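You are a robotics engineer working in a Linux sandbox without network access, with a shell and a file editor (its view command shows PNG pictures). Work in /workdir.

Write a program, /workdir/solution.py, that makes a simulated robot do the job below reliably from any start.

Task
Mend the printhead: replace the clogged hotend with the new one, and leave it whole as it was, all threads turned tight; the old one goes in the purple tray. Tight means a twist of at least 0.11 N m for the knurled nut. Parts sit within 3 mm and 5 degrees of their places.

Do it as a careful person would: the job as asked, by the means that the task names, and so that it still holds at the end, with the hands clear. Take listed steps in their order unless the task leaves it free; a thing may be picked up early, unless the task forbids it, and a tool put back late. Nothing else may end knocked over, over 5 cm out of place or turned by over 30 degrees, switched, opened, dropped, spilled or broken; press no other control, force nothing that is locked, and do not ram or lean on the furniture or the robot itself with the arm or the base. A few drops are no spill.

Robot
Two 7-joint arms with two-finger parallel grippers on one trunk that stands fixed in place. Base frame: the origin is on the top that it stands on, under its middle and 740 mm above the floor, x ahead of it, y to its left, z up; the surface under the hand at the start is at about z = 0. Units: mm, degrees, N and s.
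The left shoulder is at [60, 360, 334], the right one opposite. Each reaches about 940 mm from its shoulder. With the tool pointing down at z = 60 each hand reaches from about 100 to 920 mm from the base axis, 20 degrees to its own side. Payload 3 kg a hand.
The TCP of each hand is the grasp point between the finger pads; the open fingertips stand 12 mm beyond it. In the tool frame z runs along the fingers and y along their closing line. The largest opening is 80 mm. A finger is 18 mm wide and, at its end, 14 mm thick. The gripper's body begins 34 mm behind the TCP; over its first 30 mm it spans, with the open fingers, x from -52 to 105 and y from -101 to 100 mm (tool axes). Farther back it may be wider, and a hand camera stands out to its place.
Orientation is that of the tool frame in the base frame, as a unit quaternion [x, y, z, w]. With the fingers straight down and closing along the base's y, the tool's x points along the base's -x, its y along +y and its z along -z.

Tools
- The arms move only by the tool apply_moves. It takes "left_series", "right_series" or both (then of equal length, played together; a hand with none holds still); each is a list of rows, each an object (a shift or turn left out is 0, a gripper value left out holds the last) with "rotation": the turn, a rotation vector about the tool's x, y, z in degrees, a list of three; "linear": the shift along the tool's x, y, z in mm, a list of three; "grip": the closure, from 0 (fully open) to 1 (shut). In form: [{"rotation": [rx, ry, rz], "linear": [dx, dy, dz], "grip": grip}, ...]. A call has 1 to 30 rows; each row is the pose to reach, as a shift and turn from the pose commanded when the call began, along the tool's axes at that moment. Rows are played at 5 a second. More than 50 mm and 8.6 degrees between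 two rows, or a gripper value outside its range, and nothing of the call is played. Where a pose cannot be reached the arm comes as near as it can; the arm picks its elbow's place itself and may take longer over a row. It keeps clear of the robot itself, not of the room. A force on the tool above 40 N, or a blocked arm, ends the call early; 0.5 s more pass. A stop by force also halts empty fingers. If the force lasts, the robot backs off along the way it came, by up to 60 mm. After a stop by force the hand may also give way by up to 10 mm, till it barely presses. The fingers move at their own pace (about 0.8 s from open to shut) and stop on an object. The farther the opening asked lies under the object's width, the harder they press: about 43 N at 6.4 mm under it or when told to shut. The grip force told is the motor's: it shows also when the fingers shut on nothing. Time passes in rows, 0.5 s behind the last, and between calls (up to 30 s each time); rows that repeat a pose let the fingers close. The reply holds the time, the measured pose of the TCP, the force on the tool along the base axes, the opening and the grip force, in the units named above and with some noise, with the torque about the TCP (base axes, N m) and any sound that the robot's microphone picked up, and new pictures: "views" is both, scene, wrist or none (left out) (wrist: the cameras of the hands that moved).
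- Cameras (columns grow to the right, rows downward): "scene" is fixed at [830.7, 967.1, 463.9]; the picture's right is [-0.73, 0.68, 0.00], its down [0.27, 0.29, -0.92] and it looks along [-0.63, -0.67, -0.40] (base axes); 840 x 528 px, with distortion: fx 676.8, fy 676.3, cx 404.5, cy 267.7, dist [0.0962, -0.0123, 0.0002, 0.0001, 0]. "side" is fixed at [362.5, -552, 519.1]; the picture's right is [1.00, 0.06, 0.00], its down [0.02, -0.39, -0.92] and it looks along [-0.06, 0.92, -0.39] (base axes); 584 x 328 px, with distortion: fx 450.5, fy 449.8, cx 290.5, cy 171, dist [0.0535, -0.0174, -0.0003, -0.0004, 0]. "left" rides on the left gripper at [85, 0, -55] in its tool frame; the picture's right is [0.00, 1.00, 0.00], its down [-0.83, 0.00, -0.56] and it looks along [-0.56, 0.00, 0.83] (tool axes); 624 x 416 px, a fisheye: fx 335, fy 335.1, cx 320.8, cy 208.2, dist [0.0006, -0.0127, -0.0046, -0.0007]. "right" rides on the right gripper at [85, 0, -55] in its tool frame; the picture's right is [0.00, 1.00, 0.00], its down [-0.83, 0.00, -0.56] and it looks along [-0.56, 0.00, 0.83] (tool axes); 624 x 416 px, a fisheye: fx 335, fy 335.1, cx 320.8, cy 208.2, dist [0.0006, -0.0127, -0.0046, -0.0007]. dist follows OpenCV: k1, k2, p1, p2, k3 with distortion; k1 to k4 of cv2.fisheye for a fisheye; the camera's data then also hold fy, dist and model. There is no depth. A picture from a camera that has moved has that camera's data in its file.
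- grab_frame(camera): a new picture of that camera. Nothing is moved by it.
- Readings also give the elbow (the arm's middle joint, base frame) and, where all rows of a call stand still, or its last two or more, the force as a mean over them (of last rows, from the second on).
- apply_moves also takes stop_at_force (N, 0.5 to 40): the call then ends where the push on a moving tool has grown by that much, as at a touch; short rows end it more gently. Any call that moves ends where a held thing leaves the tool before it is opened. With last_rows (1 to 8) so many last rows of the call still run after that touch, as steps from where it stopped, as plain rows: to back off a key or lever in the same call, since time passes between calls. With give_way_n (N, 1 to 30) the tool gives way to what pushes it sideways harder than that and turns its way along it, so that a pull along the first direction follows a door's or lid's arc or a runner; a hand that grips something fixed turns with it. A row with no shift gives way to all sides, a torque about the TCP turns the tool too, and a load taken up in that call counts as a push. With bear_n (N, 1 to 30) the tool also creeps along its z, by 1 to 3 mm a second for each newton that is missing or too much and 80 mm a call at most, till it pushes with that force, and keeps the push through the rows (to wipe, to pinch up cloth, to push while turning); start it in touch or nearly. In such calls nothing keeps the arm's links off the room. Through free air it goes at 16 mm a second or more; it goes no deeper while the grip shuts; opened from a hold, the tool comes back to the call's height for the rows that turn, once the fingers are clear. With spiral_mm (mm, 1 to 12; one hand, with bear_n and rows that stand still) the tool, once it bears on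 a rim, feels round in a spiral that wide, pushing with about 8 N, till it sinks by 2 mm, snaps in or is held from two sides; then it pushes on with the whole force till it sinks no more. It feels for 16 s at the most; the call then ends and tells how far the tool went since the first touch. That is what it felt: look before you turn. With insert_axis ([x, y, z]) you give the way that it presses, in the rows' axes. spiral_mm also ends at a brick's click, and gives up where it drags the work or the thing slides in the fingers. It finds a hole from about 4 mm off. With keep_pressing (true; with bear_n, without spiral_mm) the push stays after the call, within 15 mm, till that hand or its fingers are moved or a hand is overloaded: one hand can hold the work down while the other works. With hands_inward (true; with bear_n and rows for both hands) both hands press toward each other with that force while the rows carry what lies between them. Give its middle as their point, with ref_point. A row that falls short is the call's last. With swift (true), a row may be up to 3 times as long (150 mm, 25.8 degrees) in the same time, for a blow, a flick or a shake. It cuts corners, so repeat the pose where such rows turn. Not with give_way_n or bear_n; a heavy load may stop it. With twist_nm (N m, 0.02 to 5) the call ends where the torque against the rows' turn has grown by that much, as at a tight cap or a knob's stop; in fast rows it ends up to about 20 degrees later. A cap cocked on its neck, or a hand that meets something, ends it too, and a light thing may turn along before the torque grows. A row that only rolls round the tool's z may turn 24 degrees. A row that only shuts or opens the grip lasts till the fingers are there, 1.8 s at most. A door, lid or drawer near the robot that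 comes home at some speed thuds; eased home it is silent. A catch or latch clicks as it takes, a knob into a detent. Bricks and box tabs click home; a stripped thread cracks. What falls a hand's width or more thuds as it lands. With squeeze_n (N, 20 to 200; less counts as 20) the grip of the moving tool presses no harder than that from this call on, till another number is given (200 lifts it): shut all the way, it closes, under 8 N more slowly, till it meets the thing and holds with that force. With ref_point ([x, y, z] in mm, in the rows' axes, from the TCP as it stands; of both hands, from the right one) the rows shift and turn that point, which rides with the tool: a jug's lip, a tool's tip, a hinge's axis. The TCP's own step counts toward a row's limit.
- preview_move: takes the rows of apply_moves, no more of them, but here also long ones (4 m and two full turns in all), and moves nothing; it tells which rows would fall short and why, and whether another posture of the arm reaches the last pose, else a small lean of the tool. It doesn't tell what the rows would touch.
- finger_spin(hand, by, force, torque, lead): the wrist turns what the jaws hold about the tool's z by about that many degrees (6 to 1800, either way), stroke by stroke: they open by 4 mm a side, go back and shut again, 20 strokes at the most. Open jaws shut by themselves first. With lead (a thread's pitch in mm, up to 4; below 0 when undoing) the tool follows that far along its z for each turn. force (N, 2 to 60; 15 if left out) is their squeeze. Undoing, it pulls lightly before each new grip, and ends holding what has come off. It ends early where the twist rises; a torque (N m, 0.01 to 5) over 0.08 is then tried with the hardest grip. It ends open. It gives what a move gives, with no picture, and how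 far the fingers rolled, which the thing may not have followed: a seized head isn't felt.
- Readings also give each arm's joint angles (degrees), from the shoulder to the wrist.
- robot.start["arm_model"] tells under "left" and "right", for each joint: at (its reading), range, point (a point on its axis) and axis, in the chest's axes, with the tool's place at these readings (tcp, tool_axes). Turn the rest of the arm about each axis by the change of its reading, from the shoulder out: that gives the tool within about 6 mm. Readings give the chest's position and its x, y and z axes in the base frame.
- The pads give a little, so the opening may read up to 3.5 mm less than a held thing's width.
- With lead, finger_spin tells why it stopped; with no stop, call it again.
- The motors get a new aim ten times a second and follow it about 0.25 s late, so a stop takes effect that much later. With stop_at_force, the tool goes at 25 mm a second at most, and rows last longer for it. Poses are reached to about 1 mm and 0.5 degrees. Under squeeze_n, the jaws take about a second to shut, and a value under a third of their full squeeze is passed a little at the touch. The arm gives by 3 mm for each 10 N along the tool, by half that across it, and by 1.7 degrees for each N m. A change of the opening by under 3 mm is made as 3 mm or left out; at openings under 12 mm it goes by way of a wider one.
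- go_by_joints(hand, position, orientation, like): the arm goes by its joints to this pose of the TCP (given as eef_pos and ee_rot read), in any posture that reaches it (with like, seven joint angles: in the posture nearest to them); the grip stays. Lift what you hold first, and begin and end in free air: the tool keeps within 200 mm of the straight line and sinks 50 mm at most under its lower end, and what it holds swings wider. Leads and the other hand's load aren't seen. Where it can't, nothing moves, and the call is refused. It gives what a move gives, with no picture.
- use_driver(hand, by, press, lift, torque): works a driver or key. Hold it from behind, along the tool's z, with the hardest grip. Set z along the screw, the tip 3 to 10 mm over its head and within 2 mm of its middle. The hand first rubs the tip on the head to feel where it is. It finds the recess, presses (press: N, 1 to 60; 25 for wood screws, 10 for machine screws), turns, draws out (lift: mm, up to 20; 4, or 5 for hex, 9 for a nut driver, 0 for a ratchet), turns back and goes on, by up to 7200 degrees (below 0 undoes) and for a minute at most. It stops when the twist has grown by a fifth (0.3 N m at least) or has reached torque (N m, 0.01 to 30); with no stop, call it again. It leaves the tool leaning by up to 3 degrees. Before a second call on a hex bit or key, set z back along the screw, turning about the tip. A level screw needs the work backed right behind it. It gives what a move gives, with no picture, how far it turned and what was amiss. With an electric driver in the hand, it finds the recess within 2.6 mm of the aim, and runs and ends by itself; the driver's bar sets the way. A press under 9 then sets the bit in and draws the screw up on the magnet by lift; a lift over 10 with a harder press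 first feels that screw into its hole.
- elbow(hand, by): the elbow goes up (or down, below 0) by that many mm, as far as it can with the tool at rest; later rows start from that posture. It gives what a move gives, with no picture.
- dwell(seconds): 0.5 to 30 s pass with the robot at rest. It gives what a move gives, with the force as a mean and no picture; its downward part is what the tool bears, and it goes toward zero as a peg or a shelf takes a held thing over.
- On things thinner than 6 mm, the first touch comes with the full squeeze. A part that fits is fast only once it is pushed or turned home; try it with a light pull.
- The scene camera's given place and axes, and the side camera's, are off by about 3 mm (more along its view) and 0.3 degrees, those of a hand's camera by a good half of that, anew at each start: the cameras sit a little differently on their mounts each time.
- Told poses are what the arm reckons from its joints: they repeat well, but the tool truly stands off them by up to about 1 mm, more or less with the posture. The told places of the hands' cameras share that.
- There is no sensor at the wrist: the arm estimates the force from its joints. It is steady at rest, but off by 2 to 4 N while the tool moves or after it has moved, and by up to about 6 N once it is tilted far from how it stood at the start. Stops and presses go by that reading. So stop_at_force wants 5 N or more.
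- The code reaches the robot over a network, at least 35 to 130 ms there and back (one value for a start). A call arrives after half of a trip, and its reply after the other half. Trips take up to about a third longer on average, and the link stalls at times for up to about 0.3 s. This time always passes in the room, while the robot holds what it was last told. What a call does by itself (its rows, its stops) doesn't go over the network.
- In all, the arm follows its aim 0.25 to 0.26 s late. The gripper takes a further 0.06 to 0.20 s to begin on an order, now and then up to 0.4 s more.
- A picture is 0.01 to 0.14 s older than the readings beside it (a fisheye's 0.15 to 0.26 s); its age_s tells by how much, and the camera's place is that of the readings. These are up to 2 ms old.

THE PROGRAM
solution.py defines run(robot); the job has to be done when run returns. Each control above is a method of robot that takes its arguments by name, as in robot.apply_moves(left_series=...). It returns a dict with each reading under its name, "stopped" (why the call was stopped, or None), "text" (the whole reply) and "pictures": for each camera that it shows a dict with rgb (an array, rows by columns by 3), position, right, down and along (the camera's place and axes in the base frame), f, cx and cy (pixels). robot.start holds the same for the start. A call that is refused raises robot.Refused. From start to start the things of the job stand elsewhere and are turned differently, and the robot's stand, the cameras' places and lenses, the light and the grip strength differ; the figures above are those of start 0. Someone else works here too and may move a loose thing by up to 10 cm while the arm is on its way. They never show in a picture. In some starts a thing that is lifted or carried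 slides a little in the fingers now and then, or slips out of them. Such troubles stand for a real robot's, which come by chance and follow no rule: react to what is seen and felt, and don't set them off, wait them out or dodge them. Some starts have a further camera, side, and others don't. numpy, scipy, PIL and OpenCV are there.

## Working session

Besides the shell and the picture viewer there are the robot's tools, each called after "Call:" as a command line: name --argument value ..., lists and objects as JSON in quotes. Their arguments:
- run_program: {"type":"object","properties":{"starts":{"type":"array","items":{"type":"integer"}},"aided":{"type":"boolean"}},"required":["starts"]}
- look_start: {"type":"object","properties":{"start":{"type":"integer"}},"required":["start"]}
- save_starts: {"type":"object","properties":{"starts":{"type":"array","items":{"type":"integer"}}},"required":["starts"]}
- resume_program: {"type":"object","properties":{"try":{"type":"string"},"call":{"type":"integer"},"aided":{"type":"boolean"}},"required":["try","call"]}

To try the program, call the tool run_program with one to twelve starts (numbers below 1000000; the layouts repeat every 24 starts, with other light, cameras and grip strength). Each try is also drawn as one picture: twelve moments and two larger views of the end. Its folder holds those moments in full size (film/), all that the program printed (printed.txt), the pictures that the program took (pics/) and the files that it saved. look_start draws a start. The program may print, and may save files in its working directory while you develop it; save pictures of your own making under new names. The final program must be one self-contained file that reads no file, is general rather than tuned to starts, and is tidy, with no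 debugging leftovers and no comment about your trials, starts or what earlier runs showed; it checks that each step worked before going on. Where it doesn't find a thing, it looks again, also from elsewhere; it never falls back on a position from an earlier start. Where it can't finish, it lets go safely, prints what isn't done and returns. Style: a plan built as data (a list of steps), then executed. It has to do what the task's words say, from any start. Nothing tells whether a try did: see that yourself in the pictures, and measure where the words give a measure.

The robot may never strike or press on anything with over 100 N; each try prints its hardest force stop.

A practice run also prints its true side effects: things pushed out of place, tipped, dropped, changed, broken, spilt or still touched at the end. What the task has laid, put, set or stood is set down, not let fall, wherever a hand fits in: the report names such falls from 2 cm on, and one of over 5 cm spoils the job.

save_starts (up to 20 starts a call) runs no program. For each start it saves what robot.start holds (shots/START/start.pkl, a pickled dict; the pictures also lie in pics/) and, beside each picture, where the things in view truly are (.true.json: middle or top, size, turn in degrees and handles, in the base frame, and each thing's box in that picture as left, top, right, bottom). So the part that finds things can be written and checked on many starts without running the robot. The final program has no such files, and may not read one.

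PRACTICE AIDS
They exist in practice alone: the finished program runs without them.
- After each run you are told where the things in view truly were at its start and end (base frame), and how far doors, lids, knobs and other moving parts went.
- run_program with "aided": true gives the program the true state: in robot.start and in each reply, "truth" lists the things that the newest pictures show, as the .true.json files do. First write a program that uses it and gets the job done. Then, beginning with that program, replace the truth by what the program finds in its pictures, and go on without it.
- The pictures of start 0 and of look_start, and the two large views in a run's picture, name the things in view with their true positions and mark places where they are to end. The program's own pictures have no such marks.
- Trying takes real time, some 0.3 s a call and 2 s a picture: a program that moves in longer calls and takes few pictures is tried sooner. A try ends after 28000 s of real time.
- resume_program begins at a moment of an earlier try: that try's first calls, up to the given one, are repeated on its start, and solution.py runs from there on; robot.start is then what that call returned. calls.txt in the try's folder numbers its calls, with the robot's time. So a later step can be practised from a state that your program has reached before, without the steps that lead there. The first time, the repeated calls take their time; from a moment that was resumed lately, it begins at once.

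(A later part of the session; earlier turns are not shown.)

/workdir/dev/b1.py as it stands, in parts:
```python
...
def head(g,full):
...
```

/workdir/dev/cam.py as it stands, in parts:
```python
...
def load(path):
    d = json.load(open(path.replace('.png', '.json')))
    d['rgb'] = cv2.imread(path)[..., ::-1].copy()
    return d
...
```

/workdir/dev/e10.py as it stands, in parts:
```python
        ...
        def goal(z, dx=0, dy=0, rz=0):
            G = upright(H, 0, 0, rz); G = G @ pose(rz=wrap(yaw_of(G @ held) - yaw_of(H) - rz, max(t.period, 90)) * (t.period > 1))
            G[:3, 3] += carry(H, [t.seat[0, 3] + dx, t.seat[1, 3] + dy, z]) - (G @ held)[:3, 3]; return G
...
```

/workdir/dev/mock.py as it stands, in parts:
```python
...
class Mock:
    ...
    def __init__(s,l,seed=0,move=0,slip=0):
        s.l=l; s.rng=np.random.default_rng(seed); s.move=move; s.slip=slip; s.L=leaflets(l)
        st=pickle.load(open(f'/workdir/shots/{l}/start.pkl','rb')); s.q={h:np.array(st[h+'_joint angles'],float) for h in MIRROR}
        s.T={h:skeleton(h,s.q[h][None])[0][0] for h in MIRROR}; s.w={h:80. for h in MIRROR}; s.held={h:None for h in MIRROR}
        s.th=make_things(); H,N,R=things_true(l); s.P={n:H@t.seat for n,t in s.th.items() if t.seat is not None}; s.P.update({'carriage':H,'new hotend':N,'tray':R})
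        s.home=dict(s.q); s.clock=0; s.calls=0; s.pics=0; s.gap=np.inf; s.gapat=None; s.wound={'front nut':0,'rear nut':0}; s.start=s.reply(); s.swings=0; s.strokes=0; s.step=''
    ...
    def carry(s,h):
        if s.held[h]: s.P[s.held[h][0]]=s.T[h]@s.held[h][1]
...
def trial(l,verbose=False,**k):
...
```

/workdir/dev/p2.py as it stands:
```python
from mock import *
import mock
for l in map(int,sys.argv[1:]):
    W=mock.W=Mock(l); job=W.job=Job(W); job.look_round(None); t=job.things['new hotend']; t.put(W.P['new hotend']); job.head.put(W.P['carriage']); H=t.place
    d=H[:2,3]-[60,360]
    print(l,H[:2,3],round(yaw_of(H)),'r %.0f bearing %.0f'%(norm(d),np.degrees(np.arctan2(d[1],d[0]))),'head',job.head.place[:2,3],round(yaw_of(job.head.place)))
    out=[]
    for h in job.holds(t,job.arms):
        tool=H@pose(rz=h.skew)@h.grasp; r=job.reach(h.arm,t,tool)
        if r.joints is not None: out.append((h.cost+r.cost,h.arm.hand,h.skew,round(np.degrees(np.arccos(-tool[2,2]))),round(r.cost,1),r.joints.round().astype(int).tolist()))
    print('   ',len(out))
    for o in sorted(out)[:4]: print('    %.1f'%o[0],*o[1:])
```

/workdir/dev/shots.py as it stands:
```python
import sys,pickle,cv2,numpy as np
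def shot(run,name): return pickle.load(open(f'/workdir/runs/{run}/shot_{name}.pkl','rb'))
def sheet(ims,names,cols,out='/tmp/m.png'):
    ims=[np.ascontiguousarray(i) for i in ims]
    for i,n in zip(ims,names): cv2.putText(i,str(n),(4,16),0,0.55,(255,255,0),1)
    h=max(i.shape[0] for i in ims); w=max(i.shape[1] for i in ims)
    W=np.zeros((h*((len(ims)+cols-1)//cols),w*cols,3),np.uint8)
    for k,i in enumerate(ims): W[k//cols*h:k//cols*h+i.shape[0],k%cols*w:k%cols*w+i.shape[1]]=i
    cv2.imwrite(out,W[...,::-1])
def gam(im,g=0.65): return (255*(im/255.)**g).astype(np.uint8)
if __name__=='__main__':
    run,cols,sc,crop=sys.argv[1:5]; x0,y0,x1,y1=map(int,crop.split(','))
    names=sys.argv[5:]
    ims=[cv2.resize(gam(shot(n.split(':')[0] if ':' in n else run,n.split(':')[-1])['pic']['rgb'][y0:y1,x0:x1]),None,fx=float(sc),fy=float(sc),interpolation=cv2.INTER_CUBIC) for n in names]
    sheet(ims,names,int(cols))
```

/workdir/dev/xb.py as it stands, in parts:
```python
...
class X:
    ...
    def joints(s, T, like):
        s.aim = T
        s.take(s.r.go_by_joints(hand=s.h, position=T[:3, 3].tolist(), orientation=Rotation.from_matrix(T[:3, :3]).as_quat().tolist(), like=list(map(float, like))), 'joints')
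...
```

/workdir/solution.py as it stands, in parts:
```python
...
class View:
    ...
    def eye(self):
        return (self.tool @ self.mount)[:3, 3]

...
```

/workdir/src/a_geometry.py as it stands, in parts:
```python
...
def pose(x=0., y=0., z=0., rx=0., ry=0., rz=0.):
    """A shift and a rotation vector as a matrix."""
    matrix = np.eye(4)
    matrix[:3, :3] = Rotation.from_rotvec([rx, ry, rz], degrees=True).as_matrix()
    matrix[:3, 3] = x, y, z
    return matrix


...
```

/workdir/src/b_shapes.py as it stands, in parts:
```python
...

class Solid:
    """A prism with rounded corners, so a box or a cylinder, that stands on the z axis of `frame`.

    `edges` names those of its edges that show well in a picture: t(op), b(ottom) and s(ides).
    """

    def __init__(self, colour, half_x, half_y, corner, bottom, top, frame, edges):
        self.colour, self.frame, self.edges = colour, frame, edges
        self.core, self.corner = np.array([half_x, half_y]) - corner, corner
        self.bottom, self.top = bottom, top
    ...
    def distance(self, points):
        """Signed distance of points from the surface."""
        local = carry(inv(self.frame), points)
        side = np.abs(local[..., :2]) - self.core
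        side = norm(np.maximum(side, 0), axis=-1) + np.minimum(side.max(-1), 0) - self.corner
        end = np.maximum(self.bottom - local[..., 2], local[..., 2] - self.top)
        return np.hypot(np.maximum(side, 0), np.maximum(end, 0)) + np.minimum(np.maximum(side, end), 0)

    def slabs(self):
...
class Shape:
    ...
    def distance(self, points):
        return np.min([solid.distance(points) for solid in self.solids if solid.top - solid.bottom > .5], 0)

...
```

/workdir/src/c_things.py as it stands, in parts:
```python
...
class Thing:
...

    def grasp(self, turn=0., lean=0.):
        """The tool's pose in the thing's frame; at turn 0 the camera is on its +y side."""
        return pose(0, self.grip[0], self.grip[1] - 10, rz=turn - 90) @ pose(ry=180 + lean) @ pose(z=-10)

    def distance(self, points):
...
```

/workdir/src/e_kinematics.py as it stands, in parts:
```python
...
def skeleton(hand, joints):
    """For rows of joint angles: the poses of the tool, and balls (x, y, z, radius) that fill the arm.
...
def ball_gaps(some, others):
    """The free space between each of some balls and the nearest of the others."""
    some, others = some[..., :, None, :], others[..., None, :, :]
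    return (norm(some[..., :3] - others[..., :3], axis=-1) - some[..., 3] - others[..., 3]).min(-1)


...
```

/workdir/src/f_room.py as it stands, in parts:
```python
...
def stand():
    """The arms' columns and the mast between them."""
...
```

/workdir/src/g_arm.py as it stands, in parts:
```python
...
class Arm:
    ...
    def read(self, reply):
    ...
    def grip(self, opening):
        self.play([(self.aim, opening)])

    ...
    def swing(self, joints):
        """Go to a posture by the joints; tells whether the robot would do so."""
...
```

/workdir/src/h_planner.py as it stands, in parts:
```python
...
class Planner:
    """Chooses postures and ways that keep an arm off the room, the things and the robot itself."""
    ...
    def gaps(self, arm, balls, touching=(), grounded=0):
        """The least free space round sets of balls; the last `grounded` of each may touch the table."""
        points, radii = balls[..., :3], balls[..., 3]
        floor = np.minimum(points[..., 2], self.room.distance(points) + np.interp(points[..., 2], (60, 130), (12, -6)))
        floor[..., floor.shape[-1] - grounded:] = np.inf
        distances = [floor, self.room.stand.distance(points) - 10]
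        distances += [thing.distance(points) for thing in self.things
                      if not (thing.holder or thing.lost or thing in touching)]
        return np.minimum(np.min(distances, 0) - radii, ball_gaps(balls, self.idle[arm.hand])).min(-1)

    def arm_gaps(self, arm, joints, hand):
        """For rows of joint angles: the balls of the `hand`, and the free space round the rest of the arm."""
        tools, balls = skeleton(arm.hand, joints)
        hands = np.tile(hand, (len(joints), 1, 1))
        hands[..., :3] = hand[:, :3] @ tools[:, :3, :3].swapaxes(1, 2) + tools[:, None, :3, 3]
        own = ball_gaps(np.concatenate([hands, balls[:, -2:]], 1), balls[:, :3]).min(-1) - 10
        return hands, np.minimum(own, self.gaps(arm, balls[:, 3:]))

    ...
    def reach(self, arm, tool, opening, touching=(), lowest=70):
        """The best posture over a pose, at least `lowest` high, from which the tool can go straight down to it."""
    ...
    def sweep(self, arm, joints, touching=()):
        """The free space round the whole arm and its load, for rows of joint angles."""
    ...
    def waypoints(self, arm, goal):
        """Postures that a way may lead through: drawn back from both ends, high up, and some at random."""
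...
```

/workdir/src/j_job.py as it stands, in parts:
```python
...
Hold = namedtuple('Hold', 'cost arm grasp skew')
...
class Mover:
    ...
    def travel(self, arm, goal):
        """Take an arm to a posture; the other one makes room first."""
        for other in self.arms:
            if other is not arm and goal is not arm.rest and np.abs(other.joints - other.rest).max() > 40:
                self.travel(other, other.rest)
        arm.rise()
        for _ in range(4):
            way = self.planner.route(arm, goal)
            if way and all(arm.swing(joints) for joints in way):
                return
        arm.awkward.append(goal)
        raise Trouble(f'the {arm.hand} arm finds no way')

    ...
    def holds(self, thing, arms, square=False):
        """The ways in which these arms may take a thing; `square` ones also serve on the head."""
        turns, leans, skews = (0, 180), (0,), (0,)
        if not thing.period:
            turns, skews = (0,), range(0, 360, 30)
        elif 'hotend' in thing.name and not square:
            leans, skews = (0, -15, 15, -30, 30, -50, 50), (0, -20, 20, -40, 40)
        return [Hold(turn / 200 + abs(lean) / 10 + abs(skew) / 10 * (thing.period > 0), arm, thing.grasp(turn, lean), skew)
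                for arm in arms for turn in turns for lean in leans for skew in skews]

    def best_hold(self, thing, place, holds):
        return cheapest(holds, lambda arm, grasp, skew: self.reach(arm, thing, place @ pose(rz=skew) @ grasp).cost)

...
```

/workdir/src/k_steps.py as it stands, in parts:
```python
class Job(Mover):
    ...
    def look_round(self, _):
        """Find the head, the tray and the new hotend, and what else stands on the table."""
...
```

```bash
cd /workdir/dev; sed -i 's/np.arccos(-tool\[2,2\])/np.arccos(min(1,-tool[2,2]))/' p2.py; python3 p2.py 2 6 7 11 16 17 19 20 18 3; python3 shots.py 010_start108 3 1 0,0,624,416 left0 left1 left2
```

```text
2 [ 48.96 184.36] -16 r 176 bearing -94 head [227.56 305.17] -143
    34
    2.6 right 0 0 1.7 [78, 15, 13, 128, -5, 37, 21]
    4.6 right 20 0 1.7 [78, 15, 13, 128, -5, 37, 1]
    4.6 right -20 0 1.7 [78, 15, 13, 128, -5, 37, 41]
    5.0 right -20 0 3.0 [95, 15, -4, 128, 2, 37, -144]
6 [227.43 433.52] -44 r 183 bearing 24 head [274.25 293.11] -139
    26
    6.9 left 0 15 5.4 [-1, 19, -36, 155, -151, -28, -19]
    7.1 left 0 50 1.2 [-68, -10, 36, 161, 14, 78, 1]
    7.7 left 0 30 3.8 [84, 82, -99, 167, 61, 108, -39]
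    8.0 left 20 15 4.5 [-20, 16, -22, 157, -151, -25, -4]
7 [178.48 379.43] 46 r 120 bearing 9 head [364.64 448.57] -149
    15
    7.6 right 20 15 3.2 [63, 48, 21, 78, -1, 53, -79]
    7.9 right 0 50 2.9 [33, 56, 51, 97, 18, 24, 91]
    8.2 right 0 30 4.3 [55, 44, 27, 92, 14, 34, -74]
    9.3 right 20 50 2.3 [76, 49, -8, 78, 63, 67, 61]
11 [243.42 289.27] -102 r 197 bearing -21 head [310.57 548.39] -140
    71
    0.2 right 0 0 0.2 [75, 33, -1, 98, 0, 49, -94]
    2.1 right 0 15 0.6 [71, 35, -1, 95, 19, 53, -109]
    2.2 right -20 0 0.2 [75, 33, -1, 98, 0, 49, -74]
    2.3 right 20 0 0.3 [75, 33, -1, 98, 0, 49, -114]
16 [ 80.1  187.96] 56 r 173 bearing -83 head [255. 223.] -90
    36
    1.7 right 0 0 0.8 [91, 15, -3, 128, 1, 37, -59]
    3.1 right 0 15 0.7 [74, 14, 12, 133, 22, 28, -79]
    3.2 right 0 15 1.7 [84, 16, 3, 132, 28, 27, 96]
    3.4 right -20 0 0.5 [91, 15, -3, 128, 1, 37, -39]
17 [ 82.56 204.33] 101 r 157 bearing -82 head [240.43 178.48] -64
    16
    6.8 right -40 15 1.3 [93, 16, -7, 128, 29, 33, 91]
    7.0 right 40 0 3.0 [90, 17, -2, 124, 1, 39, 36]
    8.1 right 40 0 3.2 [90, 17, -2, 124, 1, 39, -144]
    8.1 right 40 15 2.6 [79, 15, 9, 132, -28, 24, 61]
19 [169.33 290.08] -72 r 130 bearing -33 head [297.3  482.75] -99
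    16
    4.8 right -20 15 1.3 [80, 33, -3, 99, 21, 54, -114]
    6.7 right 0 30 3.7 [82, 42, -11, 83, 32, 77, -139]
    6.8 right 0 50 0.9 [72, 54, -6, 66, 41, 98, 41]
    7.0 right -40 15 1.5 [86, 31, -10, 103, 27, 47, -99]
20 [260.1  322.96] 56 r 203 bearing -10 head [185.02 -69.05] 163
    84
    1.2 right 0 0 0.3 [77, 40, -4, 87, 3, 54, -74]
    1.3 right 0 0 1.3 [94, 43, -26, 86, 22, 56, 96]
    2.0 right 0 15 0.5 [73, 38, -3, 91, 22, 49, 91]
    2.9 right 0 15 0.5 [64, 38, 8, 91, 13, 48, -84]
18 [228.69 541.75] 158 r 248 bearing 47 head [333.25 408.7 ] -171
    45
    4.3 left 0 0 4.3 [-104, 12, 65, 154, 151, -23, -124]
    4.9 left 0 15 3.4 [64, 81, -100, 166, 69, 96, -34]
    5.2 left 0 0 4.3 [9, 12, -65, 154, -151, -23, -14]
    5.3 left 0 30 2.3 [-67, -15, 15, 162, 13, 62, 6]
3 [338.36 312.7 ] 131 r 282 bearing -10 head [288.05 519.02] -107
    10
    8.4 right 40 15 2.9 [72, 57, -7, 54, 2, 84, -14]
    10.1 right -40 30 2.2 [54, 43, 25, 89, -58, 56, -74]
    10.4 left 40 30 3.4 [-72, -55, 73, 166, 76, 88, 21]
    10.9 right -40 30 3.9 [95, 43, -28, 92, -16, 41, 86]
```

Call:
look_start --start 12

```text
clock: 0.0
left_eef_pos: [351.3, 506.6, 292.5]
left_ee_rot: [0.0, 1.0, 0.0, 0.0]
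left_contact_force: [0.0, 0.0, 0.0]
left_moment: [0.0, 0.0, 0.02]
left_grip_width: 80.0
left_grip_force: 0.2
left_joint angles: [-31.1, -38.4, 4.4, 160.3, 3.2, 58.1, -29.4]
left_elbow: [-50.0, 285.9, 633.0]
right_eef_pos: [544.7, 74.6, 311.6]
right_ee_rot: [0.0, 1.0, 0.0, 0.0]
right_contact_force: [0.0, 0.1, 0.1]
right_moment: [-0.01, -0.01, 0.0]
right_grip_width: 80.0
right_grip_force: 0.0
right_joint angles: [38.8, 18.9, 3.5, 96.2, -1.3, 64.9, 42.7]
right_elbow: [197.1, -243.1, 606.0]
chest position: [-0.1, 0.0, 334.0]
chest axes: [[1.0, -0.0002, 0.0], [0.0002, 1.0, 0.0], [0.0, 0.0, 1.0]]
pictures: runs/014_start12/pics/000_scene.png, runs/014_start12/pics/000_right.png, runs/014_start12/pics/000_left.png, runs/014_start12/pics/000_side.png
```

View /workdir/runs/014_start12/pics/000_scene.png

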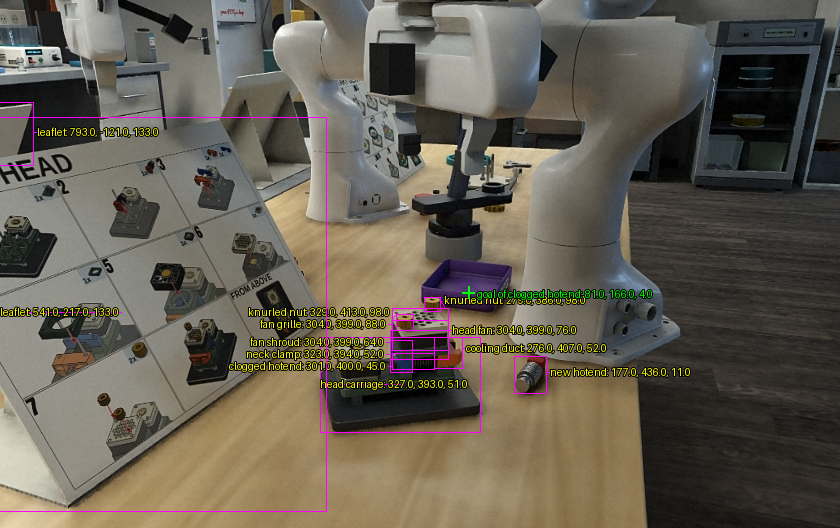

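```bash
cd /workdir/dev; cat > p3.py <<'E'
from mock import *
import mock
for l in map(int,sys.argv[1:]):
    W=mock.W=Mock(l); job=W.job=Job(W); job.look_round(None); t=job.things['new hotend']; t.put(W.P['new hotend']); job.head.put(W.P['carriage']); H=t.place
    out=[]; t0=time.time(); why={}
    for arm in job.arms:
      for turn in (0,180):
        for lean in range(-70,71,10):
          for skew in range(-60,61,20):
            for side in (0,-15,15):
              tool=H@pose(rz=skew)@pose(0,0,11,ry=side)@pose(0,0,-11)@t.grasp(turn,lean); r=job.reach(arm,t,tool)
              if r.joints is not None: out.append((round(r.cost,1),arm.hand,turn,lean,skew,side,r.joints.round().astype(int).tolist()))
    print(l,len(out),time.time()-t0)
    for o in sorted(out,key=lambda o:o[0]+abs(o[3])/10+abs(o[4])/10+abs(o[5])/10)[:25]: print('    ',*o)
E
python3 p3.py 12
```

```text
12 26 4.832811117172241
     5.0 left 0 -10 0 -15 [-29, 7, -31, 164, -154, -28, -54]
     4.4 left 0 0 -20 -15 [-56, 2, -7, 167, -155, -24, -74]
     8.2 left 0 -10 0 0 [-72, 12, 47, 164, 157, -19, 31]
     5.9 left 0 -10 -20 -15 [-35, 15, -18, 160, -157, -24, -64]
     6.1 left 0 -10 20 -15 [-68, 4, 0, 167, -151, -25, -44]
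     8.0 left 0 -20 0 -15 [-34, 21, -20, 156, -155, -31, -49]
     10.2 left 0 0 0 -15 [-96, 9, 21, 171, -143, -13, -79]
     10.2 left 0 0 0 15 [4, -7, -2, 171, 152, -28, 61]
     6.3 left 180 0 -40 -15 [-6, 6, -51, 165, -154, -27, 91]
     10.8 right 0 0 0 15 [47, 82, 65, 60, -63, 59, -114]
     8.9 left 0 -20 -20 0 [-52, 19, 34, 158, 153, -28, 21]
     7.4 left 0 -20 20 -15 [-59, 19, -5, 159, -154, -28, -39]
     6.4 left 180 10 -40 -15 [-5, 19, -41, 160, -151, -27, 96]
     6.0 left 0 -20 40 -15 [-66, 10, -7, 165, -148, -30, -34]
     3.4 left 180 50 60 15 [-72, -17, 16, 170, 22, 77, 26]
     4.7 left 180 40 60 15 [61, 85, -96, 167, 59, 122, -14]
     5.3 left 180 50 60 0 [49, 75, -96, 167, 59, 122, -29]
     10.3 left 180 30 -20 -15 [84, 84, -77, 170, 76, 104, -79]
     11.9 left 0 -20 -20 -15 [-14, 23, -31, 155, -156, -33, -59]
     9.3 left 0 -30 40 -15 [-71, 25, 0, 156, -153, -32, -29]
     9.1 left 0 -30 60 0 [-68, 23, 1, 157, -155, -30, 1]
     11.6 left 0 -10 40 -15 [-98, 10, 14, 174, -134, -14, -59]
     9.2 left 180 30 60 0 [-68, 23, 1, 157, -155, -30, -179]
     13.5 left 180 20 -40 -15 [-59, 24, 33, 154, 158, -33, -194]
     11.7 left 0 -20 60 15 [-22, 22, -27, 155, -154, -32, 21]
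```

```bash
cd /workdir; python3 - <<'E'
p='src/c_things.py'; s=open(p).read()
s=s.replace('''    def grasp(self, turn=0., lean=0.):
        """The tool's pose in the thing's frame; at turn 0 the camera is on its +y side."""
        return pose(0, self.grip[0], self.grip[1] - 10, rz=turn - 90) @ pose(ry=180 + lean) @ pose(z=-10)
''','''    def grasp(self, turn=0., lean=0., side=0.):
        """The tool's pose in the thing's frame; at turn 0 the camera is on its +y side."""
        pads = pose(0, self.grip[0], self.grip[1] - 10, rz=turn - 90)
        return pads @ pose(rx=side) @ pose(ry=180 + lean) @ pose(z=-10)
''')
open(p,'w').write(s)
p='src/j_job.py'; s=open(p).read()
a=s.index("        turns, leans, skews = (0, 180)"); b=s.index("    def best_hold(")
s=s[:a]+'''        turns, leans, sides, skews = (0, 180), (0,), (0,), (0,)
        if not thing.period:
            turns, skews = (0,), range(0, 360, 30)
        elif 'hotend' in thing.name and not square:
            leans, sides, skews = (0, -10, 10, -20, 20, -35, 35, -50, 50), (0, -14, 14), (0, -20, 20, -40, 40)
        return [Hold(turn / 200 + (abs(lean) + abs(side) + abs(skew) * (thing.period > 0)) / 10, arm,
                     thing.grasp(turn, lean, side), skew)
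                for arm, turn, lean, side, skew in itertools.product(arms, turns, leans, sides, skews)]

'''+s[b:]
s=s.replace('''            if way and all(arm.swing(joints) for joints in way):
                return
''','''            if way is None:
                break
            if all(arm.swing(joints) for joints in way):
                return
''')
open(p,'w').write(s)
E
cd dev; python3 -m cProfile -s tottime mock.py 11 2>&1 | head -45 & python3 mock.py 12 -v | tail -14; wait
```

```text
  take off the shroud                      4.4s cpu 25 sim 3 swings [183.97 -32.43   0.  ] ('r', [72, 10, -2, 163, 3, 7, -97])
  take off the cooling duct                8.6s cpu 26 sim 3 swings [ 424.26 -104.36    0.  ] ('r', [48, 17, -10, 147, 11, 16, -182])
  take off the neck clamp                  9.4s cpu 28 sim 5 swings [ 303.99 -104.61    0.  ] ('r', [40, 8, 5, 163, -5, 9, -114])
  put the clogged hotend in the purple tray 4.2s cpu 27 sim 4 swings [ 80.97 166.36   3.5 ] ('r', [39, 35, 46, 128, -46, 35, -11])
  put in the new hotend                    38.0s cpu 77 sim 21 swings [304.44 399.22  34.  ] ('r', [76, 65, -8, 46, 7, 69, -94])
  put on the neck clamp                    2.1s cpu 28 sim 4 swings [323.44 394.01  45.  ] ('r', [72, 66, -3, 45, 3, 69, -94])
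  put on the cooling duct                  2.9s cpu 28 sim 5 swings [284.94 405.1   45.  ] ('r', [72, 65, 4, 46, -4, 69, -89])
  put on the shroud                        1.7s cpu 27 sim 3 swings [303.78 399.68  59.  ] ('r', [76, 66, -8, 45, 7, 70, -94])
  put on the fan                           1.4s cpu 24 sim 2 swings [303.79 399.55  69.  ] ('r', [76, 65, -8, 46, 7, 69, -94])
  put on the grille                        1.5s cpu 25 sim 4 swings [304.03 399.81  84.  ] ('r', [76, 65, -8, 46, 7, 69, -94])
  turn the rear nut tight                  7.4s cpu 113 sim 9 swings [328.94 413.62  92.  ] ('l', [40, 11, -58, 148, -160, -28, -146])
  turn the front nut tight                 8.7s cpu 114 sim 10 swings [279.22 385.94  92.  ] ('r', [77, 58, -6, 60, 5, 63, 81])
  take the hands away                      0.2s cpu 9 sim 5 swings [304.12 399.69   0.  ]
12 OK  ['left', 'right'] sim 855 calls 461 swings 145 pics 58 strokes 42 cpu 140 max 38 leaflet 26 (take off the fan)
11 FAIL put the clogged hotend in the purple tray ['left'] sim 323 calls 180 swings 47 pics 25 strokes 18 cpu 182 max 99 leaflet 60 (take off the fan)
      Trying to put the clogged hotend in the purple tray: the left arm finds no way x6
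         20143533 function calls (20124004 primitive calls) in 184.952 seconds

   Ordered by: internal time

   ncalls  tottime  percall  cumtime  percall filename:lineno(function)
   216758   29.903    0.000   80.103    0.000 b_shapes.py:20(distance)
   736648   28.842    0.000   28.842    0.000 {method 'reduce' of 'numpy.ufunc' objects}
   321618   18.396    0.000   18.774    0.000 a_geometry.py:52(carry)
     9960   13.212    0.001   18.390    0.002 e_kinematics.py:41(skeleton)
   317929   10.303    0.000   19.993    0.000 _linalg.py:557(inv)
   268630    6.076    0.000   17.254    0.000 _linalg.py:2623(norm)
    16864    4.028    0.000    9.103    0.001 e_kinematics.py:72(ball_gaps)
    51409    3.137    0.000    4.073    0.000 _index_tricks_impl.py:344(__getitem__)
    11327    2.135    0.000    2.135    0.000 {built-in method scipy.ndimage._nd_image.geometric_transform}
    46537    1.978    0.000    2.555    0.000 a_geometry.py:27(pose)
    26930    1.908    0.000    5.618    0.000 numeric.py:1556(cross)
   103078    1.874    0.000   87.531    0.001 b_shapes.py:88(distance)
     2693    1.816    0.001   11.866    0.004 e_kinematics.py:14(postures)
      193    1.648    0.009    2.641    0.014 d_vision.py:51(project)
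   114405    1.570    0.000    5.408    0.000 fromnumeric.py:69(_wrapreduction)
   184373    1.532    0.000    2.182    0.000 numeric.py:1420(normalize_axis_tuple)
   326366    1.475    0.000    2.799    0.000 _linalg.py:207(_commonType)
   663801    1.445    0.000    1.448    0.000 {built-in method builtins.getattr}
    11319    1.421    0.000  113.312    0.010 h_planner.py:28(gaps)
      985    1.275    0.001    9.003    0.009 mock.py:27(solve)
    24111    1.211    0.000    1.292    0.000 shape_base.py:380(stack)
     5545    1.189    0.000   64.372    0.012 h_planner.py:38(arm_gaps)
    92129    1.173    0.000    3.867    0.000 numeric.py:1482(moveaxis)
       34    1.164    0.034   99.670    2.931 h_planner.py:96(route)
   388268    1.119    0.000    1.119    0.000 {method 'astype' of 'numpy.ndarray' objects}
    68347    1.003    0.000    1.227    0.000 _twodim_base_impl.py:176(eye)
    29039    0.951    0.000    1.743    0.000 _shape_base_impl.py:1211(tile)
   331123    0.950    0.000    0.950    0.000 {built-in method numpy._core._multiarray_umath._make_extobj}
   331120    0.933    0.000    2.645    0.000 _ufunc_config.py:448(__enter__)
     8106    0.921    0.000    1.766    0.000 numeric.py:2373(isclose)
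   326366    0.920    0.000    0.920    0.000 _linalg.py:256(_assert_stacked_square)
  1040945    0.916    0.000    0.969    0.000 {built-in method builtins.isinstance}
  1024510    0.880    0.000    0.880    0.000 {built-in method numpy.asarray}
     3021    0.859    0.000    1.012    0.000 {built-in method builtins.sum}
   114398    0.823    0.000    6.105    0.000 fromnumeric.py:3190(min)
    91758    0.801    0.000   60.313    0.001 c_things.py:75(distance)
    11319    0.764    0.000    5.502    0.000 f_room.py:71(distance)
   331124    0.762    0.000    0.762    0.000 {method 'set' of '_contextvars.ContextVar' objects}
```

```bash
cd /workdir; python3 - <<'E'
p='src/h_planner.py'; s=open(p).read()
a=s.index("        distances = [floor, self.room"); b=s.index("    def arm_gaps(")
s=s[:a]+'''        free, low = np.minimum(floor, self.room.stand.distance(points) - 10), points[..., 2] - radii < 150
        for thing in self.things:
            if low.any() and not (thing.holder or thing.lost or thing in touching):
                free[low] = np.minimum(free[low], thing.distance(points[low]))
        return np.minimum(free - radii, ball_gaps(balls, self.idle[arm.hand])).min(-1)

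'''+s[b:]
open(p,'w').write(s)
p='src/b_shapes.py'; s=open(p).read()
s=s.replace('''        local = carry(inv(self.frame), points)
        side = np.abs(local[..., :2]) - self.core
        side = norm(np.maximum(side, 0), axis=-1) + np.minimum(side.max(-1), 0) - self.corner
        end = np.maximum(self.bottom - local[..., 2], local[..., 2] - self.top)
        return np.hypot(np.maximum(side, 0), np.maximum(end, 0)) + np.minimum(np.maximum(side, end), 0)
''','''        x, y, z = np.moveaxis((points - self.frame[:3, 3]) @ self.frame[:3, :3], -1, 0)
        side = beyond(np.abs(x) - self.core[0], np.abs(y) - self.core[1]) - self.corner
        return beyond(side, np.maximum(self.bottom - z, z - self.top))
''')
s=s.replace('''class Solid:
''','''def beyond(a, b):
    """Signed distance from a square edge, given those from its two faces."""
    return np.sqrt(np.maximum(a, 0) ** 2 + np.maximum(b, 0) ** 2) + np.minimum(np.maximum(a, b), 0)


class Solid:
''',1)
open(p,'w').write(s)
E
cd dev; cat > p4.py <<'E'
from mock import *
import mock
real=Planner.route
def route(self,arm,goal):
    t=time.time(); w=real(self,arm,goal)
    if w is None:
        n=self.waypoints(arm,goal); print('NO WAY',arm.hand,arm.joints.round(),goal.round(),self.sweep(arm,n[:2]),len(n),skeleton(arm.hand,n[:2])[0][:,:3,3].round().tolist(),'%.1fs'%(time.time()-t),arm.load and arm.load.name)
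        J=np.linspace(arm.joints,goal,25); print('   ',self.sweep(arm,J).round())
        for nm,q in (('start',arm.joints),('goal',goal)):
            print('   ',nm,[self.sweep(arm,q+np.outer([-10,10],np.eye(7)[k])).round().tolist() for k in range(7)])
    return w
Planner.route=route
for l in map(int,sys.argv[1:]): trial(l)
E
python3 p4.py 11 & python3 p4.py 0 > /tmp/a.txt; wait; cat /tmp/a.txt
```

```text
NO WAY left [ 77.  69. -99. 164.  76.  72.  47.] [ 46.   9.  44. 161. 154. -14. -14.] [23.5 19.5] 53 [[311.0, 548.0, 155.0], [92.0, 160.0, 75.0]] 7.4s old hotend
    [ 24.   1. -16. -27. -26. -27. -30. -41. -52. -64. -74. -80. -83. -83. -81. -75. -68. -58. -46. -32. -25. -12. -13.   3.  20.]
    start [[24.0, 24.0], [-2.0, 33.0], [38.0, -8.0], [87.0, -17.0], [22.0, 21.0], [33.0, 6.0], [24.0, 24.0]]
    goal [[20.0, 7.0], [22.0, -7.0], [16.0, 7.0], [-21.0, -37.0], [19.0, 14.0], [22.0, 1.0], [20.0, 17.0]]
NO WAY left [ 77.  69. -99. 164.  76.  72.  47.] [ 46.   9.  44. 161. 154. -14.  46.] [23.5 19.5] 57 [[311.0, 548.0, 155.0], [92.0, 160.0, 75.0]] 7.9s old hotend
    [ 24.   1. -16. -29. -26. -33. -30. -45. -54. -65. -74. -80. -83. -82. -79. -73. -65. -55. -43. -29. -24. -13. -12.   4.  20.]
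    start [[24.0, 24.0], [-2.0, 33.0], [38.0, -8.0], [87.0, -17.0], [22.0, 21.0], [33.0, 6.0], [24.0, 24.0]]
    goal [[20.0, 5.0], [22.0, -10.0], [16.0, 3.0], [-21.0, -15.0], [19.0, 14.0], [22.0, 2.0], [20.0, 20.0]]
NO WAY left [ 77.  69. -99. 164.  76.  72.  47.] [  46.    9.   44.  161.  154.  -14. -104.] [23.5 19.5] 50 [[311.0, 548.0, 155.0], [92.0, 160.0, 75.0]] 7.9s old hotend
    [ 24.   1. -16. -24. -25. -24. -30. -39. -55. -67. -77. -83. -86. -86. -83. -77. -69. -59. -46. -33. -25. -12. -10.   3.  20.]
    start [[24.0, 24.0], [-2.0, 33.0], [38.0, -8.0], [87.0, -17.0], [22.0, 21.0], [33.0, 6.0], [24.0, 24.0]]
    goal [[20.0, 7.0], [22.0, -11.0], [17.0, 7.0], [-21.0, -36.0], [19.0, 14.0], [20.0, 5.0], [20.0, 20.0]]
NO WAY left [ 77.  69. -99. 164.  76.  72.  47.] [ 116.    9.  -44.  161. -154.  -14.  -24.] [23.5 19.5] 60 [[311.0, 548.0, 155.0], [92.0, 160.0, 75.0]] 7.9s old hotend
    [ 24.  11.   8.  21.  20.  17.  18.  14.   8.   9.  14.  19.   4.   9.  12. -17. -21. -12. -13. -10.  -3.  -9.  -8.   5.  20.]
    start [[24.0, 24.0], [-2.0, 33.0], [38.0, -8.0], [87.0, -17.0], [22.0, 21.0], [33.0, 6.0], [24.0, 24.0]]
    goal [[20.0, 5.0], [37.0, -10.0], [22.0, 6.0], [0.0, -16.0], [19.0, 19.0], [33.0, 1.0], [20.0, 20.0]]
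NO WAY left [ 127.    9.  -55.  164. -148.  -13.  -89.] [-140.  -13.   -0.  109.   -0.   83.    0.] [ 31.52 230.41] 91 [[81.0, 166.0, 75.0], [-315.0, 675.0, 490.0]] 7.0s None
    [ 32.  -0.  53.  49.  -2. -36. -44. -44. -31. -39.  43. 133. 205. 224. 224. 225. 226. 227. 228. 228. 229. 229. 230. 230. 230.]
    start [[29.0, 32.0], [19.0, 9.0], [26.0, 31.0], [5.0, -21.0], [14.0, 8.0], [34.0, 13.0], [29.0, 23.0]]
    goal [[230.0, 230.0], [227.0, 224.0], [230.0, 230.0], [230.0, 230.0], [230.0, 230.0], [230.0, 230.0], [230.0, 230.0]]
11 FAIL put the clogged hotend in the purple tray ['left'] sim 340 calls 191 swings 51 pics 26 strokes 18 cpu 143 max 95 leaflet 60 (take off the fan)
      Trying to put the clogged hotend in the purple tray: the left arm finds no way x5
      Trying to put the clogged hotend in the purple tray: the left arm fell short x1
NO WAY left [ 128.    9.  -56.  164. -147.  -13. -101.] [-140.  -13.   -0.  109.   -0.   83.    0.] [ 29.29 230.41] 91 [[81.0, 166.0, 75.0], [-315.0, 675.0, 490.0]] 7.4s None
    [ 29.  -2.  28. -32. -34. -44. -44. -43. -27. -33.  62. 143. 217. 223. 224. 225. 226. 227. 228. 228. 229. 229. 230. 230. 230.]
    start [[29.0, 29.0], [29.0, -1.0], [25.0, 27.0], [-1.0, -27.0], [5.0, 16.0], [27.0, 19.0], [20.0, 32.0]]
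    goal [[230.0, 230.0], [227.0, 224.0], [230.0, 230.0], [230.0, 230.0], [230.0, 230.0], [230.0, 230.0], [230.0, 230.0]]
NO WAY left [ 128.    9.  -56.  164. -147.  -13. -101.] [-140.  -13.   -0.  109.   -0.   83.    0.] [ 29.29 230.41] 77 [[81.0, 166.0, 75.0], [-315.0, 675.0, 490.0]] 6.1s None
    [ 29.  -2.  28. -32. -34. -44. -44. -43. -27. -33.  62. 143. 217. 223. 224. 225. 226. 227. 228. 228. 229. 229. 230. 230. 230.]
    start [[29.0, 29.0], [29.0, -1.0], [25.0, 27.0], [-1.0, -27.0], [5.0, 16.0], [27.0, 19.0], [20.0, 32.0]]
    goal [[230.0, 230.0], [227.0, 224.0], [230.0, 230.0], [230.0, 230.0], [230.0, 230.0], [230.0, 230.0], [230.0, 230.0]]
NO WAY left [ 128.    9.  -56.  164. -147.  -13. -101.] [-140.  -13.   -0.  109.   -0.   83.    0.] [ 29.29 230.41] 89 [[81.0, 166.0, 75.0], [-315.0, 675.0, 490.0]] 6.4s None
    [ 29.  -2.  28. -32. -34. -44. -44. -43. -27. -33.  62. 143. 217. 223. 224. 225. 226. 227. 228. 228. 229. 229. 230. 230. 230.]
    start [[29.0, 29.0], [29.0, -1.0], [25.0, 27.0], [-1.0, -27.0], [5.0, 16.0], [27.0, 19.0], [20.0, 32.0]]
    goal [[230.0, 230.0], [227.0, 224.0], [230.0, 230.0], [230.0, 230.0], [230.0, 230.0], [230.0, 230.0], [230.0, 230.0]]
NO WAY left [ 128.    9.  -56.  164. -147.  -13. -101.] [-140.  -13.   -0.  109.   -0.   83.    0.] [ 29.29 230.41] 84 [[81.0, 166.0, 75.0], [-315.0, 675.0, 490.0]] 5.2s None
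    [ 29.  -2.  28. -32. -34. -44. -44. -43. -27. -33.  62. 143. 217. 223. 224. 225. 226. 227. 228. 228. 229. 229. 230. 230. 230.]
    start [[29.0, 29.0], [29.0, -1.0], [25.0, 27.0], [-1.0, -27.0], [5.0, 16.0], [27.0, 19.0], [20.0, 32.0]]
    goal [[230.0, 230.0], [227.0, 224.0], [230.0, 230.0], [230.0, 230.0], [230.0, 230.0], [230.0, 230.0], [230.0, 230.0]]
NO WAY left [ 71. -16.  -3. 168.  -2.  28.  51.] [-146.   66.  101.  166.  -74.   69. -139.] [72.11 24.98] 58 [[184.0, 50.0, 155.0], [328.0, 506.0, 155.0]] 5.4s new hotend
    [ 72.  45.  22.  10.  -8. -20. -19. -14. -13.  -9. -12. -11. -12. -14. -10.  -1.   7.  12.  21.  26.  24.  24.  21.   5.  25.]
    start [[16.0, 24.0], [71.0, 51.0], [23.0, 36.0], [51.0, 35.0], [65.0, 70.0], [67.0, 70.0], [61.0, 65.0]]
    goal [[25.0, 25.0], [4.0, 25.0], [-16.0, 30.0], [79.0, -24.0], [23.0, 28.0], [25.0, 13.0], [25.0, 25.0]]
NO WAY left [ 71. -16.  -3. 168.  -2.  28.  51.] [-148.   42.  102.  168.  -66.   46. -144.] [72.11  6.5 ] 66 [[184.0, 50.0, 155.0], [328.0, 506.0, 132.0]] 5.5s new hotend
    [ 72.  43.  20.   1. -11. -25. -27. -15.  -7.   5.   7.   4.   3.   5.   8.  11.  12.  16.  22.  22.  21.  17.  -1.  -8.   6.]
    start [[16.0, 24.0], [71.0, 51.0], [23.0, 36.0], [51.0, 35.0], [65.0, 70.0], [67.0, 70.0], [61.0, 65.0]]
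    goal [[17.0, 10.0], [-10.0, 21.0], [-16.0, 27.0], [50.0, -26.0], [4.0, 4.0], [19.0, -10.0], [6.0, 6.0]]
0 OK  ['left'] sim 812 calls 451 swings 126 pics 56 strokes 42 cpu 308 max 218 leaflet 29 (find the things)
      Trying to put the clogged hotend in the purple tray: the left arm fell short x1
      Trying to put the clogged hotend in the purple tray: the left arm finds no way x4
      Trying to put in the new hotend: the left arm finds no way x2
```

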